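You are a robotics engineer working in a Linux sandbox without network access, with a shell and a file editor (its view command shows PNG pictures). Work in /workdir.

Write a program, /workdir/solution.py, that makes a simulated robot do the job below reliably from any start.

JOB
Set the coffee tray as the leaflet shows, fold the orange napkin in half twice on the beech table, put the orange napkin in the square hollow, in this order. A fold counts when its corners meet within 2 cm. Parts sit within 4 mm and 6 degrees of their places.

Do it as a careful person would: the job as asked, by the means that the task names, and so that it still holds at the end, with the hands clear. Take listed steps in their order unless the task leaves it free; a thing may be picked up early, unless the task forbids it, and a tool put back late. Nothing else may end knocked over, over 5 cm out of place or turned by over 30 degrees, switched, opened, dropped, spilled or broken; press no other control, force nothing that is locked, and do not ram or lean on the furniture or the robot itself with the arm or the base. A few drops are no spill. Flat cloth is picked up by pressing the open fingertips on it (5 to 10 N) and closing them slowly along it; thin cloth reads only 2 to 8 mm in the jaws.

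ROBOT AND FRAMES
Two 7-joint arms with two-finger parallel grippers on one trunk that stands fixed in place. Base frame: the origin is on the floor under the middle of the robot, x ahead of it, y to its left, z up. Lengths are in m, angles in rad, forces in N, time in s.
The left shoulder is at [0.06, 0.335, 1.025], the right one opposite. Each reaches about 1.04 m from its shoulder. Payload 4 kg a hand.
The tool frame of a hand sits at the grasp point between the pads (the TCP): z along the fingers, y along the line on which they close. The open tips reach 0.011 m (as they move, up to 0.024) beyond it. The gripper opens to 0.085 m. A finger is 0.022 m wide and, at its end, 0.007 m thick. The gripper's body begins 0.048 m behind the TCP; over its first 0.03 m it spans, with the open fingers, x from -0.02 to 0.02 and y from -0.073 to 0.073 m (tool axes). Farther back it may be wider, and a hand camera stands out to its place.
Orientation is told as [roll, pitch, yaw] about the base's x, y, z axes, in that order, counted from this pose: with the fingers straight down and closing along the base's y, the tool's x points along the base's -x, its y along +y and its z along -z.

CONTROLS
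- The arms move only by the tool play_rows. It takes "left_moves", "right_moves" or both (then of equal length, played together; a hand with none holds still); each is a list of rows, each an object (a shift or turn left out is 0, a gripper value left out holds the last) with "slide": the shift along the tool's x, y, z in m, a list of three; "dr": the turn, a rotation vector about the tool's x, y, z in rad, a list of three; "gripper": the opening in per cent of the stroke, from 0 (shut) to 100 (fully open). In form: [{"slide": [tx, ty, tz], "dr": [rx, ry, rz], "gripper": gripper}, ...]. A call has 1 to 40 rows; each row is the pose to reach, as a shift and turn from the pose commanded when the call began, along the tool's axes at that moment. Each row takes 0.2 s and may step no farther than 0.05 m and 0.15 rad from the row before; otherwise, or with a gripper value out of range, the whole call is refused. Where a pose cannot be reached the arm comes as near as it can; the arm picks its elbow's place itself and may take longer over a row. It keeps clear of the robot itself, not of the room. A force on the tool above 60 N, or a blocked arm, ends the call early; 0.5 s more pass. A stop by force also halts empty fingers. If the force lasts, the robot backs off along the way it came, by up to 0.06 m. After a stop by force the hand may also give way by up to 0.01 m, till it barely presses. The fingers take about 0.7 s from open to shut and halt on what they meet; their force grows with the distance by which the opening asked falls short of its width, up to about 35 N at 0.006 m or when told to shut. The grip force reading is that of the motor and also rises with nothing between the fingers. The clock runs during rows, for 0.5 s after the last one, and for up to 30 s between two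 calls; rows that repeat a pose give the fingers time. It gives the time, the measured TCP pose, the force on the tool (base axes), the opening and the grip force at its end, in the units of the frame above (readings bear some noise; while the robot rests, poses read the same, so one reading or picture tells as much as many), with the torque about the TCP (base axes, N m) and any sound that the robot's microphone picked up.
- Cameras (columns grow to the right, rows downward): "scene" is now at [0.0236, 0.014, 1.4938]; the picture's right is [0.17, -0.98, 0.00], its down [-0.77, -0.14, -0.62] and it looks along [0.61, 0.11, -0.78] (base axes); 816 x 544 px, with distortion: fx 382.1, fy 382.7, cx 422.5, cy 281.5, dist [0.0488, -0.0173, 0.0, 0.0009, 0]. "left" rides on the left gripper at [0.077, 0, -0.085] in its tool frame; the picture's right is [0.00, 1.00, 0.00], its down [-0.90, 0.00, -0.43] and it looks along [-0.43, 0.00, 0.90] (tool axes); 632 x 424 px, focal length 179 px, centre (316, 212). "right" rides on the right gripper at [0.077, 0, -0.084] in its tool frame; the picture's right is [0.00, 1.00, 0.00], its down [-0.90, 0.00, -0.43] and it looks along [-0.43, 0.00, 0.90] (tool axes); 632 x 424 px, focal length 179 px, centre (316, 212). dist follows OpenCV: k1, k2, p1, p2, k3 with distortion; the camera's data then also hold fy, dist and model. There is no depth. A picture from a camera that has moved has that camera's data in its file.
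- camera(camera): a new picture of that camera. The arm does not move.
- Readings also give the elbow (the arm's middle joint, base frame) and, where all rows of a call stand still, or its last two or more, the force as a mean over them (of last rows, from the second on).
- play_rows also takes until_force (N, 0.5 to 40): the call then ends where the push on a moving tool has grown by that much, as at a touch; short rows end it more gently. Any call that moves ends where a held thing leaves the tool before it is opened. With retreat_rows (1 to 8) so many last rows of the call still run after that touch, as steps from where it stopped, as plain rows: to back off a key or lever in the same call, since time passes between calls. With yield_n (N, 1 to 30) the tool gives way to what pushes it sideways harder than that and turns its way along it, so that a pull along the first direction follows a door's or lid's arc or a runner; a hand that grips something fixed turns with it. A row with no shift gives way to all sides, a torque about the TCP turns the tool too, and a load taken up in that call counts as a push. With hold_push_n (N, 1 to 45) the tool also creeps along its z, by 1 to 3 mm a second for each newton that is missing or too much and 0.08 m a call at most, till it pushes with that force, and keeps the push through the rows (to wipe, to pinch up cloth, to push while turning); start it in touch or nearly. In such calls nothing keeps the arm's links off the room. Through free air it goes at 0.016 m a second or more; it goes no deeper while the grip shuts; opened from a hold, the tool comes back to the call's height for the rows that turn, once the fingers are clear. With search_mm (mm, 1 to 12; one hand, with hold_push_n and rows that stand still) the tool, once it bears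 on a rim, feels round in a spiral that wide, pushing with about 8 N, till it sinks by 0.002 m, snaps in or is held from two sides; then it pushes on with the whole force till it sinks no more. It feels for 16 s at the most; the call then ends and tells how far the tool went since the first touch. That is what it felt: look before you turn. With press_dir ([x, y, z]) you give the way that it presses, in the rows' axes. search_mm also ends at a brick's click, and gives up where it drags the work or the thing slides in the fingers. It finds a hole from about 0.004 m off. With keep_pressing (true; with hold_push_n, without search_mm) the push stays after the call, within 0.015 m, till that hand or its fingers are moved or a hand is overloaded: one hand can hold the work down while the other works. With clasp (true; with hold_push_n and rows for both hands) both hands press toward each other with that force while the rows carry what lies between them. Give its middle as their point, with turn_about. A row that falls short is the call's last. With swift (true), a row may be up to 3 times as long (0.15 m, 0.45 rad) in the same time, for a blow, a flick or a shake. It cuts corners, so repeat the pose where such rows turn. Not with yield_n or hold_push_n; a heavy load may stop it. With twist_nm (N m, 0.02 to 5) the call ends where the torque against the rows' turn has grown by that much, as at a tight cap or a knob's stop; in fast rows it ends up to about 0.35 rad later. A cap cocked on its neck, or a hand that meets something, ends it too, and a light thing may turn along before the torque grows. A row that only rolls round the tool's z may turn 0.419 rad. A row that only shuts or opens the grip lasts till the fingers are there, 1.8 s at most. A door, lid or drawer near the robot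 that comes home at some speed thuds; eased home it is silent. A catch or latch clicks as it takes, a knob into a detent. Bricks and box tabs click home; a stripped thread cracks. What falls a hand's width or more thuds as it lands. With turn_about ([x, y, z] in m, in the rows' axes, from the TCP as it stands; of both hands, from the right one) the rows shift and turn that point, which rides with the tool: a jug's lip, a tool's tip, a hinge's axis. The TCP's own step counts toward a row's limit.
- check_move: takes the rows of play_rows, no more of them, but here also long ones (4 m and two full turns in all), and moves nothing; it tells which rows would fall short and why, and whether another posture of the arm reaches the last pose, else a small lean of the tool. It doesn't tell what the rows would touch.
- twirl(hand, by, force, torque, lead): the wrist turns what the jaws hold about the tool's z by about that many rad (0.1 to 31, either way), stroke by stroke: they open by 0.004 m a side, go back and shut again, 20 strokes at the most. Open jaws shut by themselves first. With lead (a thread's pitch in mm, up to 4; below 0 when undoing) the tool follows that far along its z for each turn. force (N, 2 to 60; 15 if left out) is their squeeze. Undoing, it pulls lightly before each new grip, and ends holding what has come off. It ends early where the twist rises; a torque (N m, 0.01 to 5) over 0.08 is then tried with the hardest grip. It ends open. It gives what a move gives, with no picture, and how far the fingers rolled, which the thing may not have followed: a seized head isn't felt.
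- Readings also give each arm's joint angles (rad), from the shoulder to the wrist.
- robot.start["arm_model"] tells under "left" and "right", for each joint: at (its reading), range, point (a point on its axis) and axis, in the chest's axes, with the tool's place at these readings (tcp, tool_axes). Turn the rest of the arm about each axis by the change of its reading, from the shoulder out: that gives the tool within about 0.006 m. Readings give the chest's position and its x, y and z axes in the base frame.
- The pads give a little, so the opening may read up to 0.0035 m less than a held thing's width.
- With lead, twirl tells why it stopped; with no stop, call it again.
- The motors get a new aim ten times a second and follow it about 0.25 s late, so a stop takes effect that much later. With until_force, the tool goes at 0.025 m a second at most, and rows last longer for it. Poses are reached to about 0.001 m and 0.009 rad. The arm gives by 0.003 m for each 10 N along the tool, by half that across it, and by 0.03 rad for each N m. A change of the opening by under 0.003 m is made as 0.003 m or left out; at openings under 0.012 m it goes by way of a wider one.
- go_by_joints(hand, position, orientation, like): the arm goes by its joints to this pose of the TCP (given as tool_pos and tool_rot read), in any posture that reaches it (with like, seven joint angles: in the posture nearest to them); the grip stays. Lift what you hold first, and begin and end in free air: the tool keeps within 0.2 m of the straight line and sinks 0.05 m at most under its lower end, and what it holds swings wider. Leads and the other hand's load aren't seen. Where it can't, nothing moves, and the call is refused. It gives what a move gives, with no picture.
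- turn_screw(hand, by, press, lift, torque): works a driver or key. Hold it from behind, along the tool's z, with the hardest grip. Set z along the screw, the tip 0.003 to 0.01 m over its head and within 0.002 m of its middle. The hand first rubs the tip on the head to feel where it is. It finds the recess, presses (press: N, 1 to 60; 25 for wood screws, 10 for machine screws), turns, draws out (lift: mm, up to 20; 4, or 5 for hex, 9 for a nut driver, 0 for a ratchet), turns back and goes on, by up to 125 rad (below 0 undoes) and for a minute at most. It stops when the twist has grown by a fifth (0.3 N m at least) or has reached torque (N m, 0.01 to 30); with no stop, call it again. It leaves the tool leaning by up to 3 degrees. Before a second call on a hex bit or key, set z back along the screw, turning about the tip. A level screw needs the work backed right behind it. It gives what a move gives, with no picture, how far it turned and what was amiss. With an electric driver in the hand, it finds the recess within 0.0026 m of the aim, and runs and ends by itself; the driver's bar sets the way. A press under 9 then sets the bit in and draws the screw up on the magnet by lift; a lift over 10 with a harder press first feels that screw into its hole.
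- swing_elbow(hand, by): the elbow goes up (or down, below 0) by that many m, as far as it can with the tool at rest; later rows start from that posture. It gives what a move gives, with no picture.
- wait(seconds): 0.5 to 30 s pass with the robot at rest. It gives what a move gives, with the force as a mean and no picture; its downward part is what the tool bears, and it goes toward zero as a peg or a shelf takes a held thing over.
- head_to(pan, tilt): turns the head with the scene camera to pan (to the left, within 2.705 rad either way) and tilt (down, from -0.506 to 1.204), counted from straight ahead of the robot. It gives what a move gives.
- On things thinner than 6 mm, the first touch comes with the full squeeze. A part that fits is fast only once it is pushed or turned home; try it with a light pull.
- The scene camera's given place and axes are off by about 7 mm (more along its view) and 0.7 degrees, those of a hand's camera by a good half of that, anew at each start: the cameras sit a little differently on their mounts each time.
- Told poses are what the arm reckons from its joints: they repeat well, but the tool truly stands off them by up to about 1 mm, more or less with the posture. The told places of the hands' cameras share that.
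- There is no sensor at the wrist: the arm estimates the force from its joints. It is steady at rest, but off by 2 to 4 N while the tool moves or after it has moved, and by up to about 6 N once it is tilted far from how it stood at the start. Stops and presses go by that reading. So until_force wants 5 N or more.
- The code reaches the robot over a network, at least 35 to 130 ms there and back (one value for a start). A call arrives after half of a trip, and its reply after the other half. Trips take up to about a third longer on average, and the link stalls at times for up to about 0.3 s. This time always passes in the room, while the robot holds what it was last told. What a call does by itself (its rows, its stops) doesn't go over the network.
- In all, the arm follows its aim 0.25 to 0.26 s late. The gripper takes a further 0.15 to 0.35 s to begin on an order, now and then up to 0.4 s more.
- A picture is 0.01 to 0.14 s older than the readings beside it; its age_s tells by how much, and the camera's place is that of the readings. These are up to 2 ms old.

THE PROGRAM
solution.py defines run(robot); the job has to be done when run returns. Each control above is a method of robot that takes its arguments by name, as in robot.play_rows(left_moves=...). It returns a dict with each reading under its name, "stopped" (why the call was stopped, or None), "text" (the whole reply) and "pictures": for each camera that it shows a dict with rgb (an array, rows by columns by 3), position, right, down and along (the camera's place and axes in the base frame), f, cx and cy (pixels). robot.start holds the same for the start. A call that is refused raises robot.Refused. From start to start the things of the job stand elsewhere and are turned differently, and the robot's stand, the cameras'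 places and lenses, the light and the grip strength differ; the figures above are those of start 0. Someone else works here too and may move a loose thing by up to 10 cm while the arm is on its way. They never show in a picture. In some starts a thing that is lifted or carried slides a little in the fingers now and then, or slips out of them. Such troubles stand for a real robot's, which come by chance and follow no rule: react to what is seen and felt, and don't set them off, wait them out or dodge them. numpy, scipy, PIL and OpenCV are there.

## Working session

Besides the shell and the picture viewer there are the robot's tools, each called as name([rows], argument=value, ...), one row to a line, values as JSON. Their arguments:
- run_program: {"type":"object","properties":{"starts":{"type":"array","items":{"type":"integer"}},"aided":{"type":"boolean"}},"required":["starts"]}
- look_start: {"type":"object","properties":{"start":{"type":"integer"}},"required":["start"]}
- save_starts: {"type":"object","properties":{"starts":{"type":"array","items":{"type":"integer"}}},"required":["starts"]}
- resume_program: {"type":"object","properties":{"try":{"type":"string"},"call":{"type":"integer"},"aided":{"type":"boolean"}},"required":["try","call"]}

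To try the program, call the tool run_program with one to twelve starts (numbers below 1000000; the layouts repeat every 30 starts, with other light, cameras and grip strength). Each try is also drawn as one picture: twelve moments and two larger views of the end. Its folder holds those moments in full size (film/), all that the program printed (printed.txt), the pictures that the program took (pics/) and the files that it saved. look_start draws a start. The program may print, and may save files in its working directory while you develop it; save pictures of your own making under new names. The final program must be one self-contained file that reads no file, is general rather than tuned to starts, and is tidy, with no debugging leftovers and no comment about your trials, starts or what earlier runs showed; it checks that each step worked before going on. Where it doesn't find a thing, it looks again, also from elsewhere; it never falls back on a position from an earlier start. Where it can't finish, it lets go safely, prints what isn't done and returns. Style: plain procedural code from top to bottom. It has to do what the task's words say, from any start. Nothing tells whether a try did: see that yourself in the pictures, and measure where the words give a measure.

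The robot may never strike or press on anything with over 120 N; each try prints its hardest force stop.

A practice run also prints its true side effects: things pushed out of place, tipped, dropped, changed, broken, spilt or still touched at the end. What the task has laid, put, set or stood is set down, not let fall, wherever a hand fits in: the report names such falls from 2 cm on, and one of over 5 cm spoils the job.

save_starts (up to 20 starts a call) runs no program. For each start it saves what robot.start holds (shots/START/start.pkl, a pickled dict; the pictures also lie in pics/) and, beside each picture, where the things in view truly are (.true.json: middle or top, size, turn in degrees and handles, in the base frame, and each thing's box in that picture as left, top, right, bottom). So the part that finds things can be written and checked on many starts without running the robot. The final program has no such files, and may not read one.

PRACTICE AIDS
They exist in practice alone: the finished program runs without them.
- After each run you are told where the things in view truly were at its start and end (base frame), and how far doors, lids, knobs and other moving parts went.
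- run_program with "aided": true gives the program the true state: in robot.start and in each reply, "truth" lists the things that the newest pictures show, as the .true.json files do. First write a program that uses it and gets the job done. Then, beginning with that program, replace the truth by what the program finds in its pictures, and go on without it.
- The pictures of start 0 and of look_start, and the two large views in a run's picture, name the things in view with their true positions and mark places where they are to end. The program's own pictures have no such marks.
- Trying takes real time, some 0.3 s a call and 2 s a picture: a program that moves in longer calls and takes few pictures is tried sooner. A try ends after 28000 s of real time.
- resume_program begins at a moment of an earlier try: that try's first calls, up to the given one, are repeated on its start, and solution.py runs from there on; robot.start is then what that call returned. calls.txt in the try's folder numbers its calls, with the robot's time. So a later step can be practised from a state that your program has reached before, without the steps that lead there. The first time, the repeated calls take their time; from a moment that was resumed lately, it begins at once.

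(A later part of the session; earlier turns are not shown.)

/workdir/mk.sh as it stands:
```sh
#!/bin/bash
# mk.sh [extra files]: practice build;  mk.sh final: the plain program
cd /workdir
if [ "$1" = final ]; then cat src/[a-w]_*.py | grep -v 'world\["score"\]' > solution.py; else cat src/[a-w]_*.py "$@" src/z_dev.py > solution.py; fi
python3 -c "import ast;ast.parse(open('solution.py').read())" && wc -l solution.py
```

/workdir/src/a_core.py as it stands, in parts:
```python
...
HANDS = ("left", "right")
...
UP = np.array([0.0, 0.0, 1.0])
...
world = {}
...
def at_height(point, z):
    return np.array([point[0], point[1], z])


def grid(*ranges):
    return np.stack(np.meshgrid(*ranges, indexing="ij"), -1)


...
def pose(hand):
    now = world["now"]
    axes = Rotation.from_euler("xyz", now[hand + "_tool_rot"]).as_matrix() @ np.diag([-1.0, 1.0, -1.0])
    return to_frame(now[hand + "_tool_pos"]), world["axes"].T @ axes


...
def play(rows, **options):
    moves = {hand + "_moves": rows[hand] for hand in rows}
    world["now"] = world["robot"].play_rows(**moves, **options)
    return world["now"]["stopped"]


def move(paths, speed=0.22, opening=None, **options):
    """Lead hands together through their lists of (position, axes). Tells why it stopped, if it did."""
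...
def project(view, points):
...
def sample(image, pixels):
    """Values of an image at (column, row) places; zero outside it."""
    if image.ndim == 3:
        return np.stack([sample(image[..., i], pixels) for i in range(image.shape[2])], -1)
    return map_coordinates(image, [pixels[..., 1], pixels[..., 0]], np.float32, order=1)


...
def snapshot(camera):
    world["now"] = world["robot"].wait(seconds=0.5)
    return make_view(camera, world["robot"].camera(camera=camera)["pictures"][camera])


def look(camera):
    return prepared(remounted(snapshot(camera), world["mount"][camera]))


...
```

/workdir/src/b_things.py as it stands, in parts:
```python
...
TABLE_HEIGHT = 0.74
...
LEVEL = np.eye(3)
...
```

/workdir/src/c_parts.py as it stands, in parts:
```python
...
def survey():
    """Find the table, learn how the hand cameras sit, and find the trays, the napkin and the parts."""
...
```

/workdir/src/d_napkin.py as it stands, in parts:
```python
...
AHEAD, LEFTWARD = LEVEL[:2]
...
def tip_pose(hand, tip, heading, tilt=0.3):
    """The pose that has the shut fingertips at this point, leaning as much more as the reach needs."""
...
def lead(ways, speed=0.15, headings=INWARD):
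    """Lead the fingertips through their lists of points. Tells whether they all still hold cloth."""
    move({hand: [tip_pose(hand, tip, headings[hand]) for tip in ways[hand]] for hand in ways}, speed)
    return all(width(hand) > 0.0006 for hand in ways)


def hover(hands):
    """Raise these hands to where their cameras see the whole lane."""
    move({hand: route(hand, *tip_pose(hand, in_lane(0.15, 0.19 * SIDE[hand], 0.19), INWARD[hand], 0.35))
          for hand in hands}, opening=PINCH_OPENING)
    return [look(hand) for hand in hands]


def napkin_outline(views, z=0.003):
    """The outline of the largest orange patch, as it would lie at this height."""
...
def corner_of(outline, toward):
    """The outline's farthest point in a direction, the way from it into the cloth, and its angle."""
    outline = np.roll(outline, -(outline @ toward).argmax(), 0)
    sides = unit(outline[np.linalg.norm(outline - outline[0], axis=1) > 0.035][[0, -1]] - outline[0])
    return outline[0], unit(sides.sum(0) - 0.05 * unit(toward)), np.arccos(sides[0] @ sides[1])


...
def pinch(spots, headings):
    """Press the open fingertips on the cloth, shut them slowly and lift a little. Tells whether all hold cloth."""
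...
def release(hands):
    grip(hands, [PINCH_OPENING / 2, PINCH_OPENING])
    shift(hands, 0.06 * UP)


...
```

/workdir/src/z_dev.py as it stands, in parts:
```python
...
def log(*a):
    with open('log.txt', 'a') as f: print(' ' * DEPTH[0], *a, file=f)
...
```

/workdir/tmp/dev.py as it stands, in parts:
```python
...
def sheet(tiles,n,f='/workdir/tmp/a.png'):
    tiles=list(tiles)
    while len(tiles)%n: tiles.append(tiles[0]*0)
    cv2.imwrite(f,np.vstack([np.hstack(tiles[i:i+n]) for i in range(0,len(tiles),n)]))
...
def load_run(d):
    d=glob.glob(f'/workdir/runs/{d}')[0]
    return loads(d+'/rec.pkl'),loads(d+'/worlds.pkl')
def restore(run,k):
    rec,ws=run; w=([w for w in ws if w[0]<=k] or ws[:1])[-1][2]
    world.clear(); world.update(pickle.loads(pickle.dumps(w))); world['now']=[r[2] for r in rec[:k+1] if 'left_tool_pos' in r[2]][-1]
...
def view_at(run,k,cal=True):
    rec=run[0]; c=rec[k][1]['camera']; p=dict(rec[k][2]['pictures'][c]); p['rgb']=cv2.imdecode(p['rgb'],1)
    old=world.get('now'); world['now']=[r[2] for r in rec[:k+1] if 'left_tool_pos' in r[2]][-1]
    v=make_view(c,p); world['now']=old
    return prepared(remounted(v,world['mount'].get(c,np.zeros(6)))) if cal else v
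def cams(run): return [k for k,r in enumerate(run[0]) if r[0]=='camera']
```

View /workdir/tmp/a.jpg

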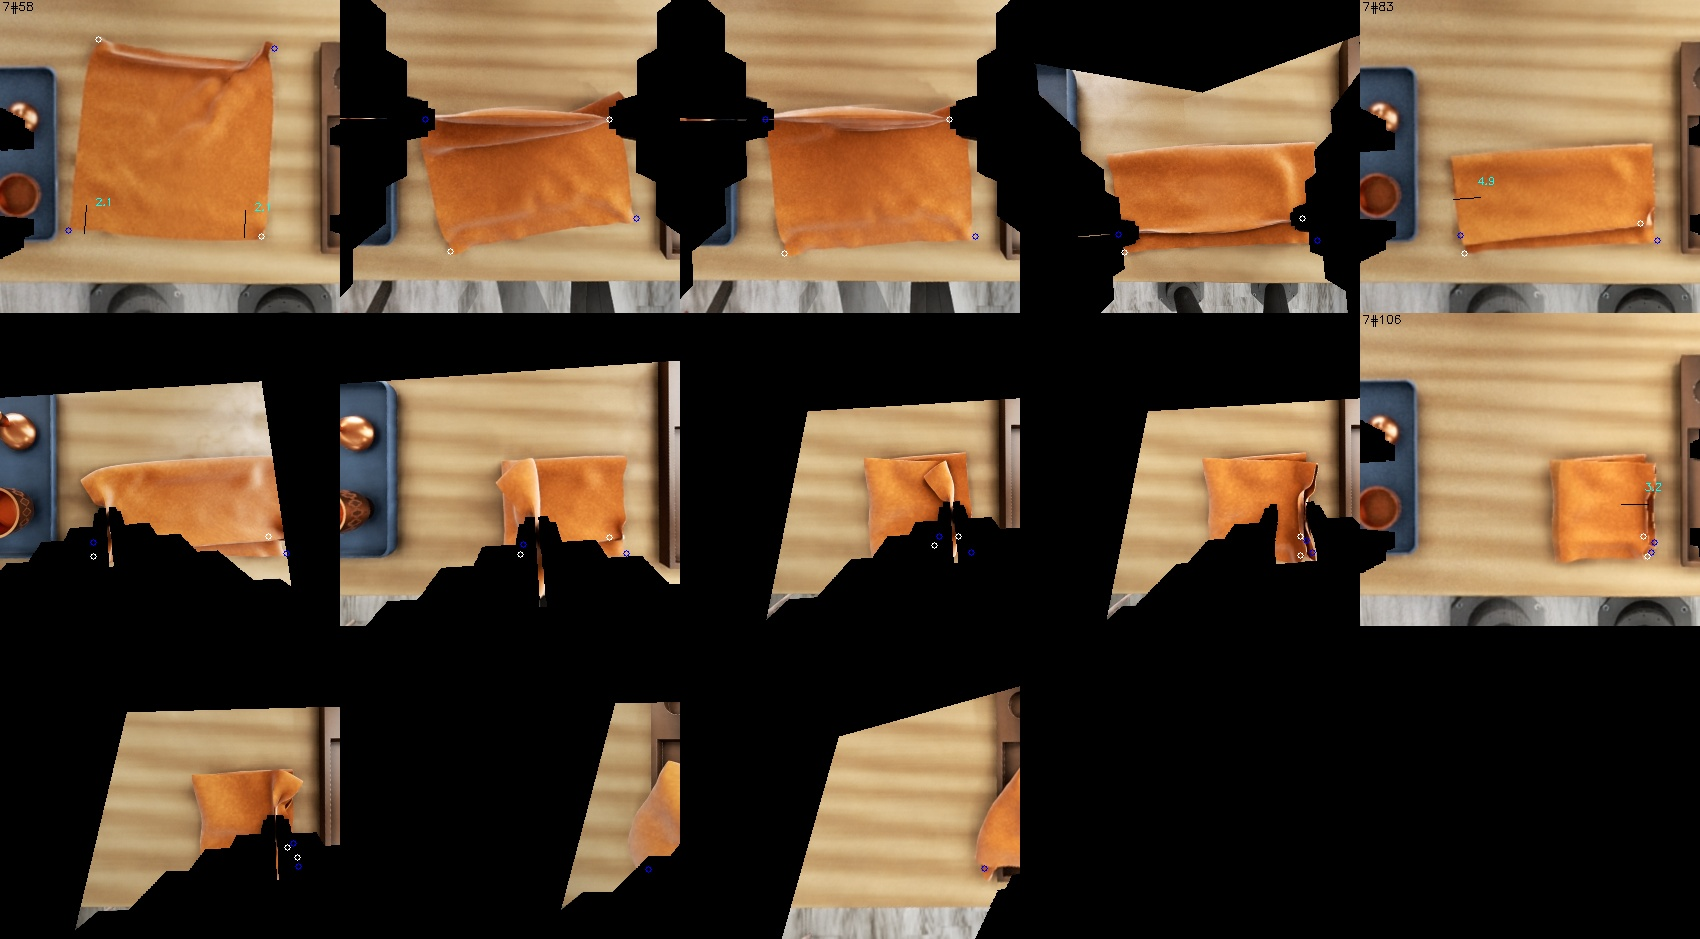

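```bash
cd /workdir && awk '/> fold_once/,0' runs/013_start7/log.txt | grep -v "cam \|TRUE [cptbw]" | cut -c1-170; grep -B3 -A3 "#81" runs/013_start9/log.txt | cut -c1-420
```

```text
 > fold_once ({left:[0.086, 0.1675, 0.0], right:[0.074, -0.113, 0.0]}) 
  > pinch ({left:[0.0971, 0.147, 0.0], right:[0.0868, -0.0935, 0.0]}, {left:-1.6136, right:1.5280}) 
   #61 t119/678  L10 [96.8, 153.4, 29.4] R(h-1.61 t0.31) F[0, 3, 0] w39.5 R10 [87.2, -100.2, 30.1] R(h1.53 t0.31) F[2, 1, -1] w39.9 
   #62 t128/722  L8 [98.1, 152.0, 26.9] R(h-1.61 t0.30) F[2, 2, 6] w2.1 R8 [90.1, -96.3, 27.3] R(h1.53 t0.31) F[2, 0, 8] w5.6 MISS6 
      TRUE napkin [[341, -142, 12], [90, -98, 12], [98, 167, 1], [352, 136, 7]] 0.88 top 0.022 {}
   #63 t129/731  L2 [96.9, 151.6, 48.3] R(h-1.61 t0.30) F[0, 3, 1] w2.1 R2 [87.4, -97.5, 46.2] R(h1.53 t0.31) F[2, -1, -2] w2.1 MISS7 
      TRUE napkin [[341, -142, 12], [87, -99, 32], [97, 166, 22], [352, 136, 7]] 0.87 top 0.041 {}
  < pinch  True  
  > lay_out (0.2408, 0.0800) 
   #64 t135/762  L24 [244.9, 130.8, 107.5] R(h-1.58 t0.31) F[0, 2, 2] w2.1 R24 [244.4, -124.1, 106.5] R(h1.57 t0.30) F[1, 1, -2] w2.1 
      TRUE napkin [[99, -165, 1], [245, -126, 92], [244, 145, 81], [51, 108, 8]] 0.62 top 0.101 {}
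  < lay_out  True  
  > near_corners (<(628, 3)>) 
  < near_corners  None (0.2636, (1.5708, 1.7371), 0.6095) 
  > lay_out (0.2408, 0.0800) 
   #69 t143/797  L25 [245.1, 131.0, 106.3] R(h-1.57 t0.30) F[0, 0, 0] w2.1 R25 [245.4, -123.8, 106.6] R(h1.57 t0.30) F[1, 1, -1] w2.1 
      TRUE napkin [[73, -164, 1], [246, -125, 92], [244, 145, 80], [49, 117, 7]] 0.67 top 0.102 {}
  < lay_out  True  
  > near_corners (<(631, 3)>) 
  < near_corners  {left:[0.047, 0.115, 0.0], right:[0.0695, -0.152, 0.0]} (0.2679, (1.5312, 1.7783), 0.6434) 
  #74 t149/818  L13 [77.8, 111.2, 32.5] R(h-1.49 t0.30) F[0, 1, 2] w2.1 R13 [99.2, -142.8, 32.9] R(h1.66 t0.30) F[1, 1, -2] w2.1 
     TRUE napkin [[68, -166, 1], [99, -144, 19], [77, 126, 7], [50, 117, 7]] 0.49 top 0.028 {}
 < fold_once  True  
 #79 t153/834  L2 [77.8, 111.3, 32.5] R(h-1.49 t0.30) F[0, 1, 2] w39.9 R2 [99.3, -142.9, 32.9] R(h1.66 t0.30) F[1, 1, -2] w39.9 
    TRUE napkin [[68, -166, 2], [92, -142, 12], [75, 124, 7], [49, 117, 8]] 0.5 top 0.023 {}
 #80 t155/837  L2 [78.1, 111.1, 91.9] R(h-1.49 t0.30) F[1, 1, -1] w39.9 R2 [99.5, -143.8, 92.2] R(h1.66 t0.30) F[0, 1, -1] w39.9 
 #81 t157/838  L7 [149.7, 201.8, 216.1] R(h-1.57 t0.36) F[0, 0, 0] w39.9 R7 [149.5, -195.1, 216.8] R(h1.58 t0.35) F[2, 0, 0] w39.9 
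 > fold_again (<(563, 3)>) 
  #86 t163/845  L17 [14.0, 357.0, 260.4] R(h-0.00 t0.20) F[1, 3, 0] w39.9 
  > pinch ({right:[0.1199, 0.1115, 0.0]}, {right:0.0632}) 
   #87 t168/850  R19 [112.2, 112.7, 30.4] R(h0.06 t0.40) F[2, 0, -1] w39.9 
   #88 t176/875  R8 [119.3, 112.4, 26.6] R(h0.06 t0.41) F[1, -1, 7] w6.3 MISS8 
      TRUE napkin [[67, -151, 2], [92, -126, 12], [89, 133, 13], [65, 132, 3]] 0.47 top 0.024 {}
   #89 t177/880  R2 [116.7, 111.8, 43.5] R(h0.06 t0.40) F[2, 0, -1] w4.9 MISS9 
      TRUE napkin [[67, -150, 2], [92, -124, 12], [84, 133, 27], [63, 133, 9]] 0.47 top 0.036 {}
  < pinch  True  
  #92 t181/894  R10 [121.0, -16.7, 102.0] R(h0.06 t0.29) F[0, 1, -2] w4.9 
     TRUE napkin [[67, -150, 1], [91, -125, 12], [80, 2, 89], [66, 6, 82]] 0.31 top 0.097 {}
  #95 t185/911  R10 [128.2, -129.6, 37.5] R(h0.06 t0.30) F[0, 0, -1] w4.9 
     TRUE napkin [[69, -158, 1], [93, -139, 15], [92, -111, 26], [78, -103, 33]] 0.24 top 0.035 {}
  #98 t188/923  R2 [128.0, -129.5, 37.5] R(h0.06 t0.30) F[0, 0, -1] w39.9 
     TRUE napkin [[69, -159, 1], [92, -142, 14], [86, -150, 38], [65, -142, 33]] 0.25 top 0.038 {}
  #101 t191/933  R5 [131.0, -179.0, 41.2] R(h0.06 t0.30) F[0, 1, -1] w39.9 
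     TRUE napkin [[69, -158, 1], [92, -145, 14], [82, -162, 26], [63, -150, 22]] 0.25 top 0.028 {}
 < fold_again  True  
 #102 t193/939  R2 [131.2, -179.3, 41.6] R(h0.06 t0.30) F[1, 1, -2] w39.9 
    TRUE napkin [[69, -158, 1], [92, -146, 14], [84, -162, 25], [63, -151, 21]] 0.25 top 0.027 {}
 #103 t194/943  R2 [130.9, -179.1, 101.8] R(h0.06 t0.30) F[1, 1, 0] w39.9 
 #104 t198/946  L17 [150.6, 200.6, 215.9] R(h-1.57 t0.35) F[0, 2, 2] w39.9 R17 [149.7, -194.4, 215.1] R(h1.57 t0.35) F[2, 1, 0] w39.9 
 > put_napkin (<(381, 3)>) 
  #109 t204/956  L17 [14.0, 358.4, 260.4] R(h-0.01 t0.20) F[-1, 3, 1] w39.9 
  > pinch ({right:[0.1342, -0.1345, 0.0]}, {right:0.0263}) 
   #110 t209/961  R19 [128.2, -135.6, 28.6] R(h0.02 t0.30) F[1, 1, 0] w39.9 
   #111 t213/980  R8 [132.2, -133.5, 28.2] R(h0.02 t0.30) F[0, 1, 6] w3.2 MISS5 
      TRUE napkin [[73, -162, 1], [94, -153, 2], [100, -160, 11], [80, -161, 7]] 0.22 top 0.032 {}
   #112 t214/985  R2 [130.2, -134.1, 47.6] R(h0.02 t0.30) F[1, -1, 0] w3.2 MISS6 
      TRUE napkin [[68, -168, 1], [96, -152, 10], [101, -161, 25], [81, -166, 30]] 0.23 top 0.041 {}
  < pinch  True  
  #115 t220/1013  R18 [145.3, -339.1, 39.9] R(h0.00 t0.30) F[0, 1, -1] w3.2 
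     TRUE napkin [[63, -184, 1], [117, -361, 9], [115, -366, 19], [96, -370, 23]] 0.27 top 0.048 {}
 < put_napkin  True  
 #118 t222/1025  R2 [145.5, -338.8, 40.3] R(h0.00 t0.30) F[0, 1, -1] w39.9 
    TRUE napkin [[64, -177, 1], [119, -370, 10], [109, -372, 17], [83, -369, 12]] 0.29 top 0.049 {}
 #119 t223/1027  R2 [145.9, -338.7, 100.5] R(h0.00 t0.30) F[0, 0, 0] w39.9 
 #120 t224/1028  R2 [146.1, -338.5, 144.8] R(h0.00 t0.30) F[1, 1, -1] w39.9 
 #121 t226/1030  R5 [148.5, -317.2, 157.5] R(h0.27 t0.10) F[0, 0, -1] w85.1 
      TRUE napkin [[314, 127, 19], [68, 92, 17], [173, 0, 1], [307, -147, 12]] 0.61 top 0.031 {}
  < lay_out  True  
 < spread  True  
 #81 t172/1007  L2 [312.4, 130.9, 38.1] R(h-1.58 t0.32) F[0, 0, -1] w19.6 R2 [308.6, -131.2, 36.9] R(h1.63 t0.41) F[0, 0, -1] w19.6 stops so far: 1, the hardest at 60 N stopped in row 1 (right hand): the force on the tool passed its limit at 60 N (the readings are from after the stop); the commanded pose is now the measured one
    TRUE napkin [[311, 129, 26], [67, 92, 16], [172, 1, 1], [297, -95, 32]] 0.64 top 0.032 {}
 #82 t173/1011  L2 [312.2, 130.3, 97.8] R(h-1.58 t0.32) F[0, 0, 0] w19.6 R2 [308.8, -130.9, 98.0] R(h1.63 t0.41) F[0, 0, 1] w3.2 stops so far: 1, the hardest at 60 N
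    TRUE napkin [[346, 145, 14], [67, 92, 16], [172, 1, 1], [309, -67, 48]] 0.7 top 0.048 {}
```

```bash
cd /workdir && cat > src/x8.py <<'E'


TRACE = 'pinch'.split()
def shake(hands, offset, n=3):
    rows = {h: [{"slide": (pose(h)[1].T @ (k * offset)).tolist()} for k in [1, 0] * n + [0]] for h in hands}
    play(rows, swift=True)
def pics():
    look('right'); snapshot('scene')
def run(robot):
    world.clear()
    world.update(robot=robot, now=robot.start, axes=LEVEL, origin=TABLE_HEIGHT * UP, set={}, heap=np.zeros((0, 3)))
    survey(); world['heap'] = np.zeros((0, 3))
    for rep in range(2):
        outline = napkin_outline(hover(HANDS)); middle = outline.mean(0)
        move({'right': [tip_pose('right', np.array([0.1, -0.25, 0.25]), np.pi / 2, 1.6)]})
        tip, inward, _ = corner_of(outline, -AHEAD)
        if not pinch({"left": middle + 0.45 * (tip - middle) if rep == 0 else tip + 0.02 * inward}, {"left": -0.4}): return
        H = {'left': -0.4}
        lead({'left': [at_height(pose('left')[0], 0.2), np.array([0.1, 0.03, 0.46])]}, 0.2, H)
        for s in (0.5, 1, 2, 4):
            world['now'] = robot.wait(seconds=s); log('waited', s)
        pics()
        shake(['left'], 0.12 * UP); pics()
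        shake(['left'], 0.12 * LEFTWARD); pics()
        d = 0.46 - min(c[2] - 0.74 for c in TRUTH['orange napkin']['own_corners']); log('d', d)
        lead({'left': [np.array([-0.06, 0.03, d + 0.05]), np.array([-0.06, 0.03, d - 0.08]), np.array([0.12, 0.03, d - 0.08]), np.array([0.34, 0.03, max(d - 0.25, 0.03)])]}, 0.15, H)
        pics()
        lead({'left': [np.array([0.36, 0.03, 0.02])]}, 0.15, H)
        release(['left'])
    hover(HANDS)
E
./mk.sh src/x8.py
```

```text
1471 solution.py
```

run_program(starts=[1,2,4,5], aided=true)

```text
start 1: the program ran to its end; ended at 164 s after 105 calls; force stops 0; side effects: none; picture: runs/014_start1/film.png
truly, at the start (base frame, m): copper cup holder middle [0.619, 0.381, 0.763], turned -87.0 degrees; porcelain cup middle [0.65, 0.452, 0.765], turned 81.0 degrees; copper dome middle [0.729, 0.387, 0.763], turned -87.0 degrees; teal tumbler middle [0.734, 0.47, 0.781], turned -87.0 degrees; brass sweet dish middle [0.745, 0.553, 0.761], turned -87.0 degrees; pink sweet middle [0.596, 0.545, 0.752], turned -87.0 degrees; brass dish lid middle [0.67, 0.549, 0.76], turned -87.0 degrees; orange napkin middle [0.709, 0.152, 0.763], its own corners [[0.713, 0.152, 0.74], [0.816, 0.185, 0.743], [0.745, 0.146, 0.79], [0.585, 0.168, 0.741]], 19% lying open; beech table top [0.88, 0.13, 0.74], turned -90.0 degrees; square hollow top [0.632, -0.17, 0.748], turned -90.0 degrees; blue cup tray middle [0.675, 0.464, 0.747], turned -87.0 degrees
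truly, at the end (base frame, m): copper cup holder middle [0.619, 0.381, 0.763], turned -87.0 degrees; porcelain cup middle [0.65, 0.452, 0.765], turned 81.0 degrees; copper dome middle [0.729, 0.387, 0.763], turned -87.0 degrees; teal tumbler middle [0.734, 0.47, 0.781], turned -87.0 degrees; brass sweet dish middle [0.745, 0.553, 0.761], turned -87.0 degrees; pink sweet middle [0.596, 0.545, 0.752], turned -87.0 degrees; brass dish lid middle [0.67, 0.549, 0.76], turned -87.0 degrees; orange napkin middle [0.702, 0.156, 0.746], its own corners [[0.921, 0.144, 0.753], [0.645, 0.071, 0.741], [0.508, 0.19, 0.741], [0.637, 0.086, 0.746]], 40% lying open; beech table top [0.88, 0.13, 0.74], turned -90.0 degrees; square hollow top [0.632, -0.17, 0.748], turned -90.0 degrees; walnut coffee tray middle [0.68, -0.17, 0.748], turned -90.0 degrees; blue cup tray middle [0.675, 0.464, 0.747], turned -87.0 degrees
real 526 clock 163.8

start 2: the program ran to its end; ended at 151 s after 105 calls; force stops 0; side effects: none; picture: runs/014_start2/film.png
truly, at the start (base frame, m): copper cup holder middle [0.606, 0.363, 0.763], turned -94.0 degrees; porcelain cup middle [0.612, 0.448, 0.765], turned -94.0 degrees; copper dome middle [0.716, 0.355, 0.763], turned -94.0 degrees; teal tumbler middle [0.732, 0.438, 0.781], turned -94.0 degrees; brass sweet dish middle [0.752, 0.518, 0.761], turned -94.0 degrees; pink sweet middle [0.603, 0.529, 0.752], turned -94.0 degrees; brass dish lid middle [0.678, 0.524, 0.76], turned -94.0 degrees; orange napkin middle [0.673, 0.07, 0.759], its own corners [[0.665, 0.058, 0.741], [0.778, 0.088, 0.742], [0.651, 0.011, 0.741], [0.572, 0.044, 0.741]], 20% lying open; beech table top [0.88, 0.13, 0.74], turned -90.0 degrees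; square hollow top [0.632, -0.17, 0.748], turned -90.0 degrees; blue cup tray middle [0.672, 0.439, 0.747], turned -94.0 degrees; walnut coffee tray middle [0.68, -0.17, 0.748], turned -90.0 degrees
truly, at the end (base frame, m): copper cup holder middle [0.606, 0.363, 0.763], turned -94.0 degrees; porcelain cup middle [0.612, 0.448, 0.765], turned -94.0 degrees; copper dome middle [0.716, 0.355, 0.763], turned -94.0 degrees; teal tumbler middle [0.732, 0.438, 0.781], turned -94.0 degrees; brass sweet dish middle [0.752, 0.518, 0.761], turned -94.0 degrees; pink sweet middle [0.603, 0.529, 0.752], turned -94.0 degrees; brass dish lid middle [0.678, 0.524, 0.76], turned -94.0 degrees; orange napkin middle [0.704, 0.154, 0.745], its own corners [[0.808, 0.177, 0.753], [0.641, 0.162, 0.743], [0.514, 0.217, 0.741], [0.642, 0.172, 0.745]], 37% lying open; beech table top [0.88, 0.13, 0.74], turned -90.0 degrees; square hollow top [0.632, -0.17, 0.748], turned -90.0 degrees; walnut coffee tray middle [0.68, -0.17, 0.748], turned -90.0 degrees; blue cup tray middle [0.672, 0.439, 0.747], turned -94.0 degrees
real 463 clock 150.9

start 4: the program ran to its end; ended at 149 s after 105 calls; force stops 0; side effects: none; picture: runs/014_start4/film.png
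truly, at the start (base frame, m): copper cup holder middle [0.61, 0.37, 0.763], turned -94.0 degrees; porcelain cup middle [0.616, 0.454, 0.765], turned -94.0 degrees; copper dome middle [0.719, 0.361, 0.763], turned -94.0 degrees; teal tumbler middle [0.736, 0.443, 0.781], turned -94.0 degrees; brass sweet dish middle [0.757, 0.524, 0.761], turned -94.0 degrees; pink sweet middle [0.607, 0.535, 0.752], turned -94.0 degrees; brass dish lid middle [0.682, 0.53, 0.76], turned -94.0 degrees; orange napkin middle [0.689, 0.12, 0.765], its own corners [[0.672, 0.11, 0.741], [0.773, 0.122, 0.741], [0.703, 0.062, 0.779], [0.556, 0.132, 0.741]], 22% lying open; beech table top [0.88, 0.13, 0.74], turned -90.0 degrees; square hollow top [0.632, -0.17, 0.748], turned -90.0 degrees; walnut coffee tray middle [0.68, -0.17, 0.748], turned -90.0 degrees; blue cup tray middle [0.675, 0.445, 0.747], turned -94.0 degrees
truly, at the end (base frame, m): copper cup holder middle [0.61, 0.37, 0.763], turned -94.0 degrees; porcelain cup middle [0.616, 0.454, 0.765], turned -94.0 degrees; copper dome middle [0.719, 0.361, 0.763], turned -94.0 degrees; teal tumbler middle [0.736, 0.443, 0.781], turned -94.0 degrees; brass sweet dish middle [0.757, 0.524, 0.761], turned -94.0 degrees; pink sweet middle [0.607, 0.535, 0.752], turned -94.0 degrees; brass dish lid middle [0.682, 0.53, 0.76], turned -94.0 degrees; orange napkin middle [0.67, 0.164, 0.747], its own corners [[0.595, 0.184, 0.752], [0.848, 0.149, 0.769], [0.6, 0.14, 0.742], [0.482, 0.125, 0.741]], 49% lying open; beech table top [0.88, 0.13, 0.74], turned -90.0 degrees; square hollow top [0.632, -0.17, 0.748], turned -90.0 degrees; walnut coffee tray middle [0.68, -0.17, 0.748], turned -90.0 degrees; blue cup tray middle [0.675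, 0.445, 0.747], turned -94.0 degrees
real 448 clock 149.2

start 5: the program ran to its end; ended at 129 s after 73 calls; force stops 0; side effects: none; picture: runs/014_start5/film.png
truly, at the start (base frame, m): copper cup holder middle [0.606, 0.367, 0.763], turned -93.0 degrees; porcelain cup middle [0.646, 0.443, 0.765], turned -58.0 degrees; copper dome middle [0.716, 0.361, 0.763], turned -93.0 degrees; teal tumbler middle [0.73, 0.443, 0.781], turned -93.0 degrees; brass sweet dish middle [0.75, 0.524, 0.761], turned -93.0 degrees; pink sweet middle [0.6, 0.533, 0.752], turned -93.0 degrees; brass dish lid middle [0.675, 0.529, 0.76], turned -93.0 degrees; orange napkin middle [0.613, 0.083, 0.762], its own corners [[0.616, 0.078, 0.74], [0.743, 0.103, 0.742], [0.649, 0.043, 0.778], [0.495, 0.087, 0.741]], 25% lying open; beech table top [0.88, 0.13, 0.74], turned -90.0 degrees; square hollow top [0.632, -0.17, 0.748], turned -90.0 degrees; walnut coffee tray middle [0.68, -0.17, 0.748], turned -90.0 degrees
truly, at the end (base frame, m): copper cup holder middle [0.606, 0.367, 0.763], turned -93.0 degrees; porcelain cup middle [0.646, 0.443, 0.765], turned -58.0 degrees; copper dome middle [0.716, 0.361, 0.763], turned -93.0 degrees; teal tumbler middle [0.73, 0.443, 0.781], turned -93.0 degrees; brass sweet dish middle [0.75, 0.524, 0.761], turned -93.0 degrees; pink sweet middle [0.6, 0.533, 0.752], turned -93.0 degrees; brass dish lid middle [0.675, 0.529, 0.76], turned -93.0 degrees; orange napkin middle [0.759, 0.156, 0.75], its own corners [[0.649, 0.133, 0.741], [0.603, 0.217, 0.741], [0.847, 0.089, 0.741], [0.771, 0.125, 0.743]], 29% lying open; beech table top [0.88, 0.13, 0.74], turned -90.0 degrees; square hollow top [0.632, -0.17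, 0.748], turned -90.0 degrees; blue cup tray middle [0.67, 0.444, 0.747], turned -93.0 degrees; walnut coffee tray middle [0.68, -0.17, 0.748], turned -90.0 degrees
real 376 clock 129.3
```

```bash
cd /workdir && cat > tmp/t22.py <<'E'
exec(open('/workdir/tmp/strip.py').read().split("if __name__")[0])
T=[]
for s in (1,2,4,5):
    run=load_run(f'014_start{s}'); ks=[k for k in cams(run) if k>33 and run[0][k][1]['camera']=='scene']
    for i,k in enumerate(ks):
        restore(run,k); v=view_at(run,k-2); sc=view_at(run,k)
        if i%4==3:
            im=sample(sc['rgb'],project(sc,grid(np.arange(0.45,-0.05,-0.0018),np.arange(0.2,-0.15,-0.0018),[0.003])[:,:,0]))
        else:
            P=grid(np.arange(-0.075,0.275,0.0018),[0.03],np.arange(0.5,0,-0.0018))[:,0].transpose(1,0,2); im=sample(v['rgb'],project(v,P))
        T.append(im[:277,:194,::-1].astype(np.uint8))
sheet(T,8,'/workdir/tmp/a.jpg')
E
python3 tmp/t22.py; for s in 1 4; do awk '/< pinch/{n++} n==1' runs/014_start$s/log.txt | grep -v "cam \|TRUE [cptbw]" | cut -c1-120 | head -22; done
```

```text
 < pinch  True  
 #38 t62/139  L12 [93.2, 32.9, 485.9] R(h-0.40 t0.30) F[1, 0, -1] w2.1 
    TRUE napkin [[88, 16, 196], [127, 42, 254], [193, 54, 450], [21, 68, 363]] 0.12 top 0.496 {}
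    TRUE napkin [[105, 18, 195], [134, 42, 255], [194, 54, 451], [25, 54, 360]] 0.12 top 0.496 {}
 waited 0.5
    TRUE napkin [[102, 18, 195], [131, 41, 255], [194, 54, 451], [25, 54, 360]] 0.12 top 0.496 {}
 waited 1
 waited 2
 waited 4
 #47 t77/203  L7 [93.2, 32.9, 569.0] R(h-0.40 t0.30) F[0, 0, 0] w2.1 MISS83 left hand out of reach, approached as far as
    TRUE napkin [[104, 20, 278], [132, 42, 337], [193, 55, 534], [24, 53, 442]] 0.12 top 0.579 {}
    TRUE napkin [[101, 19, 279], [131, 42, 338], [193, 55, 534], [24, 54, 443]] 0.12 top 0.580 {}
 #52 t82/238  L7 [92.5, 32.1, 569.0] R(h-0.40 t0.30) F[1, 0, 0] w2.1 
    TRUE napkin [[23, 31, 284], [58, 36, 332], [190, 56, 526], [26, 96, 453]] 0.14 top 0.579 {}
    TRUE napkin [[90, 63, 273], [111, 72, 329], [188, 60, 526], [19, 45, 442]] 0.1 top 0.579 {}
    TRUE napkin [[84, 63, 273], [106, 75, 329], [188, 60, 526], [21, 43, 441]] 0.1 top 0.579 {}
    TRUE napkin [[60, 31, 274], [87, 48, 327], [189, 58, 524], [15, 63, 445]] 0.11 top 0.579 {}
    TRUE napkin [[61, 29, 274], [88, 45, 326], [189, 57, 524], [14, 61, 445]] 0.12 top 0.579 {}
 d 0.186
 #57 t92/293  L32 [335.8, 32.1, 57.5] R(h-0.40 t0.31) F[0, -1, 1] w2.1 
    TRUE napkin [[89, 46, 1], [143, 27, 4], [429, 60, 8], [245, 116, 1]] 0.33 top 0.069 {}
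 #62 t95/313  L1 [353.9, 33.0, 45.7] R(h-0.39 t0.30) F[0, -1, 1] w2.1 
 < pinch  True  
 #38 t54/113  L12 [93.3, 33.2, 485.6] R(h-0.40 t0.30) F[2, 1, -1] w2.9 
    TRUE napkin [[78, 15, 292], [155, 70, 222], [68, 8, 385], [69, 50, 409]] 0.12 top 0.485 {}
    TRUE napkin [[81, 13, 292], [162, 64, 223], [69, 8, 386], [68, 48, 410]] 0.12 top 0.486 {}
 waited 0.5
 waited 1
 waited 2
 waited 4
 #47 t69/165  L7 [93.4, 33.2, 568.5] R(h-0.40 t0.30) F[0, -1, -1] w2.9 MISS82 left hand out of reach, approached as far 
    TRUE napkin [[82, 15, 375], [162, 63, 305], [70, 10, 468], [68, 49, 492]] 0.12 top 0.568 {}
 #52 t74/197  L7 [92.9, 33.5, 568.0] R(h-0.40 t0.30) F[4, 1, -1] w2.9 
    TRUE napkin [[101, 74, 384], [136, 84, 297], [66, 19, 461], [72, 56, 493]] 0.12 top 0.568 {}
    TRUE napkin [[90, 9, 373], [167, -3, 291], [82, 30, 459], [69, 50, 492]] 0.12 top 0.568 {}
    TRUE napkin [[90, -1, 373], [167, -18, 292], [84, 30, 459], [69, 50, 492]] 0.12 top 0.568 {}
    TRUE napkin [[84, 24, 375], [155, 15, 288], [78, 28, 459], [69, 50, 492]] 0.11 top 0.568 {}
    TRUE napkin [[82, 27, 376], [154, 21, 288], [76, 28, 459], [69, 50, 492]] 0.12 top 0.568 {}
 d 0.172
 #57 t84/248  L32 [334.9, 32.9, 56.4] R(h-0.40 t0.30) F[2, -1, -2] w2.9 
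    TRUE napkin [[198, 11, 15], [113, 8, 2], [262, 3, 3], [288, 40, 2]] 0.29 top 0.057 {}
 #62 t87/267  L1 [353.7, 32.2, 47.2] R(h-0.40 t0.30) F[1, -1, -2] w2.9 
    TRUE napkin [[213, 7, 15], [127, 8, 1], [275, -1, 6], [302, 39, 3]] 0.3 top 0.049 {}
 #63 t89/274  L2 [353.7, 32.3, 47.1] R(h-0.40 t0.30) F[1, -1, -1] w40.0 
```

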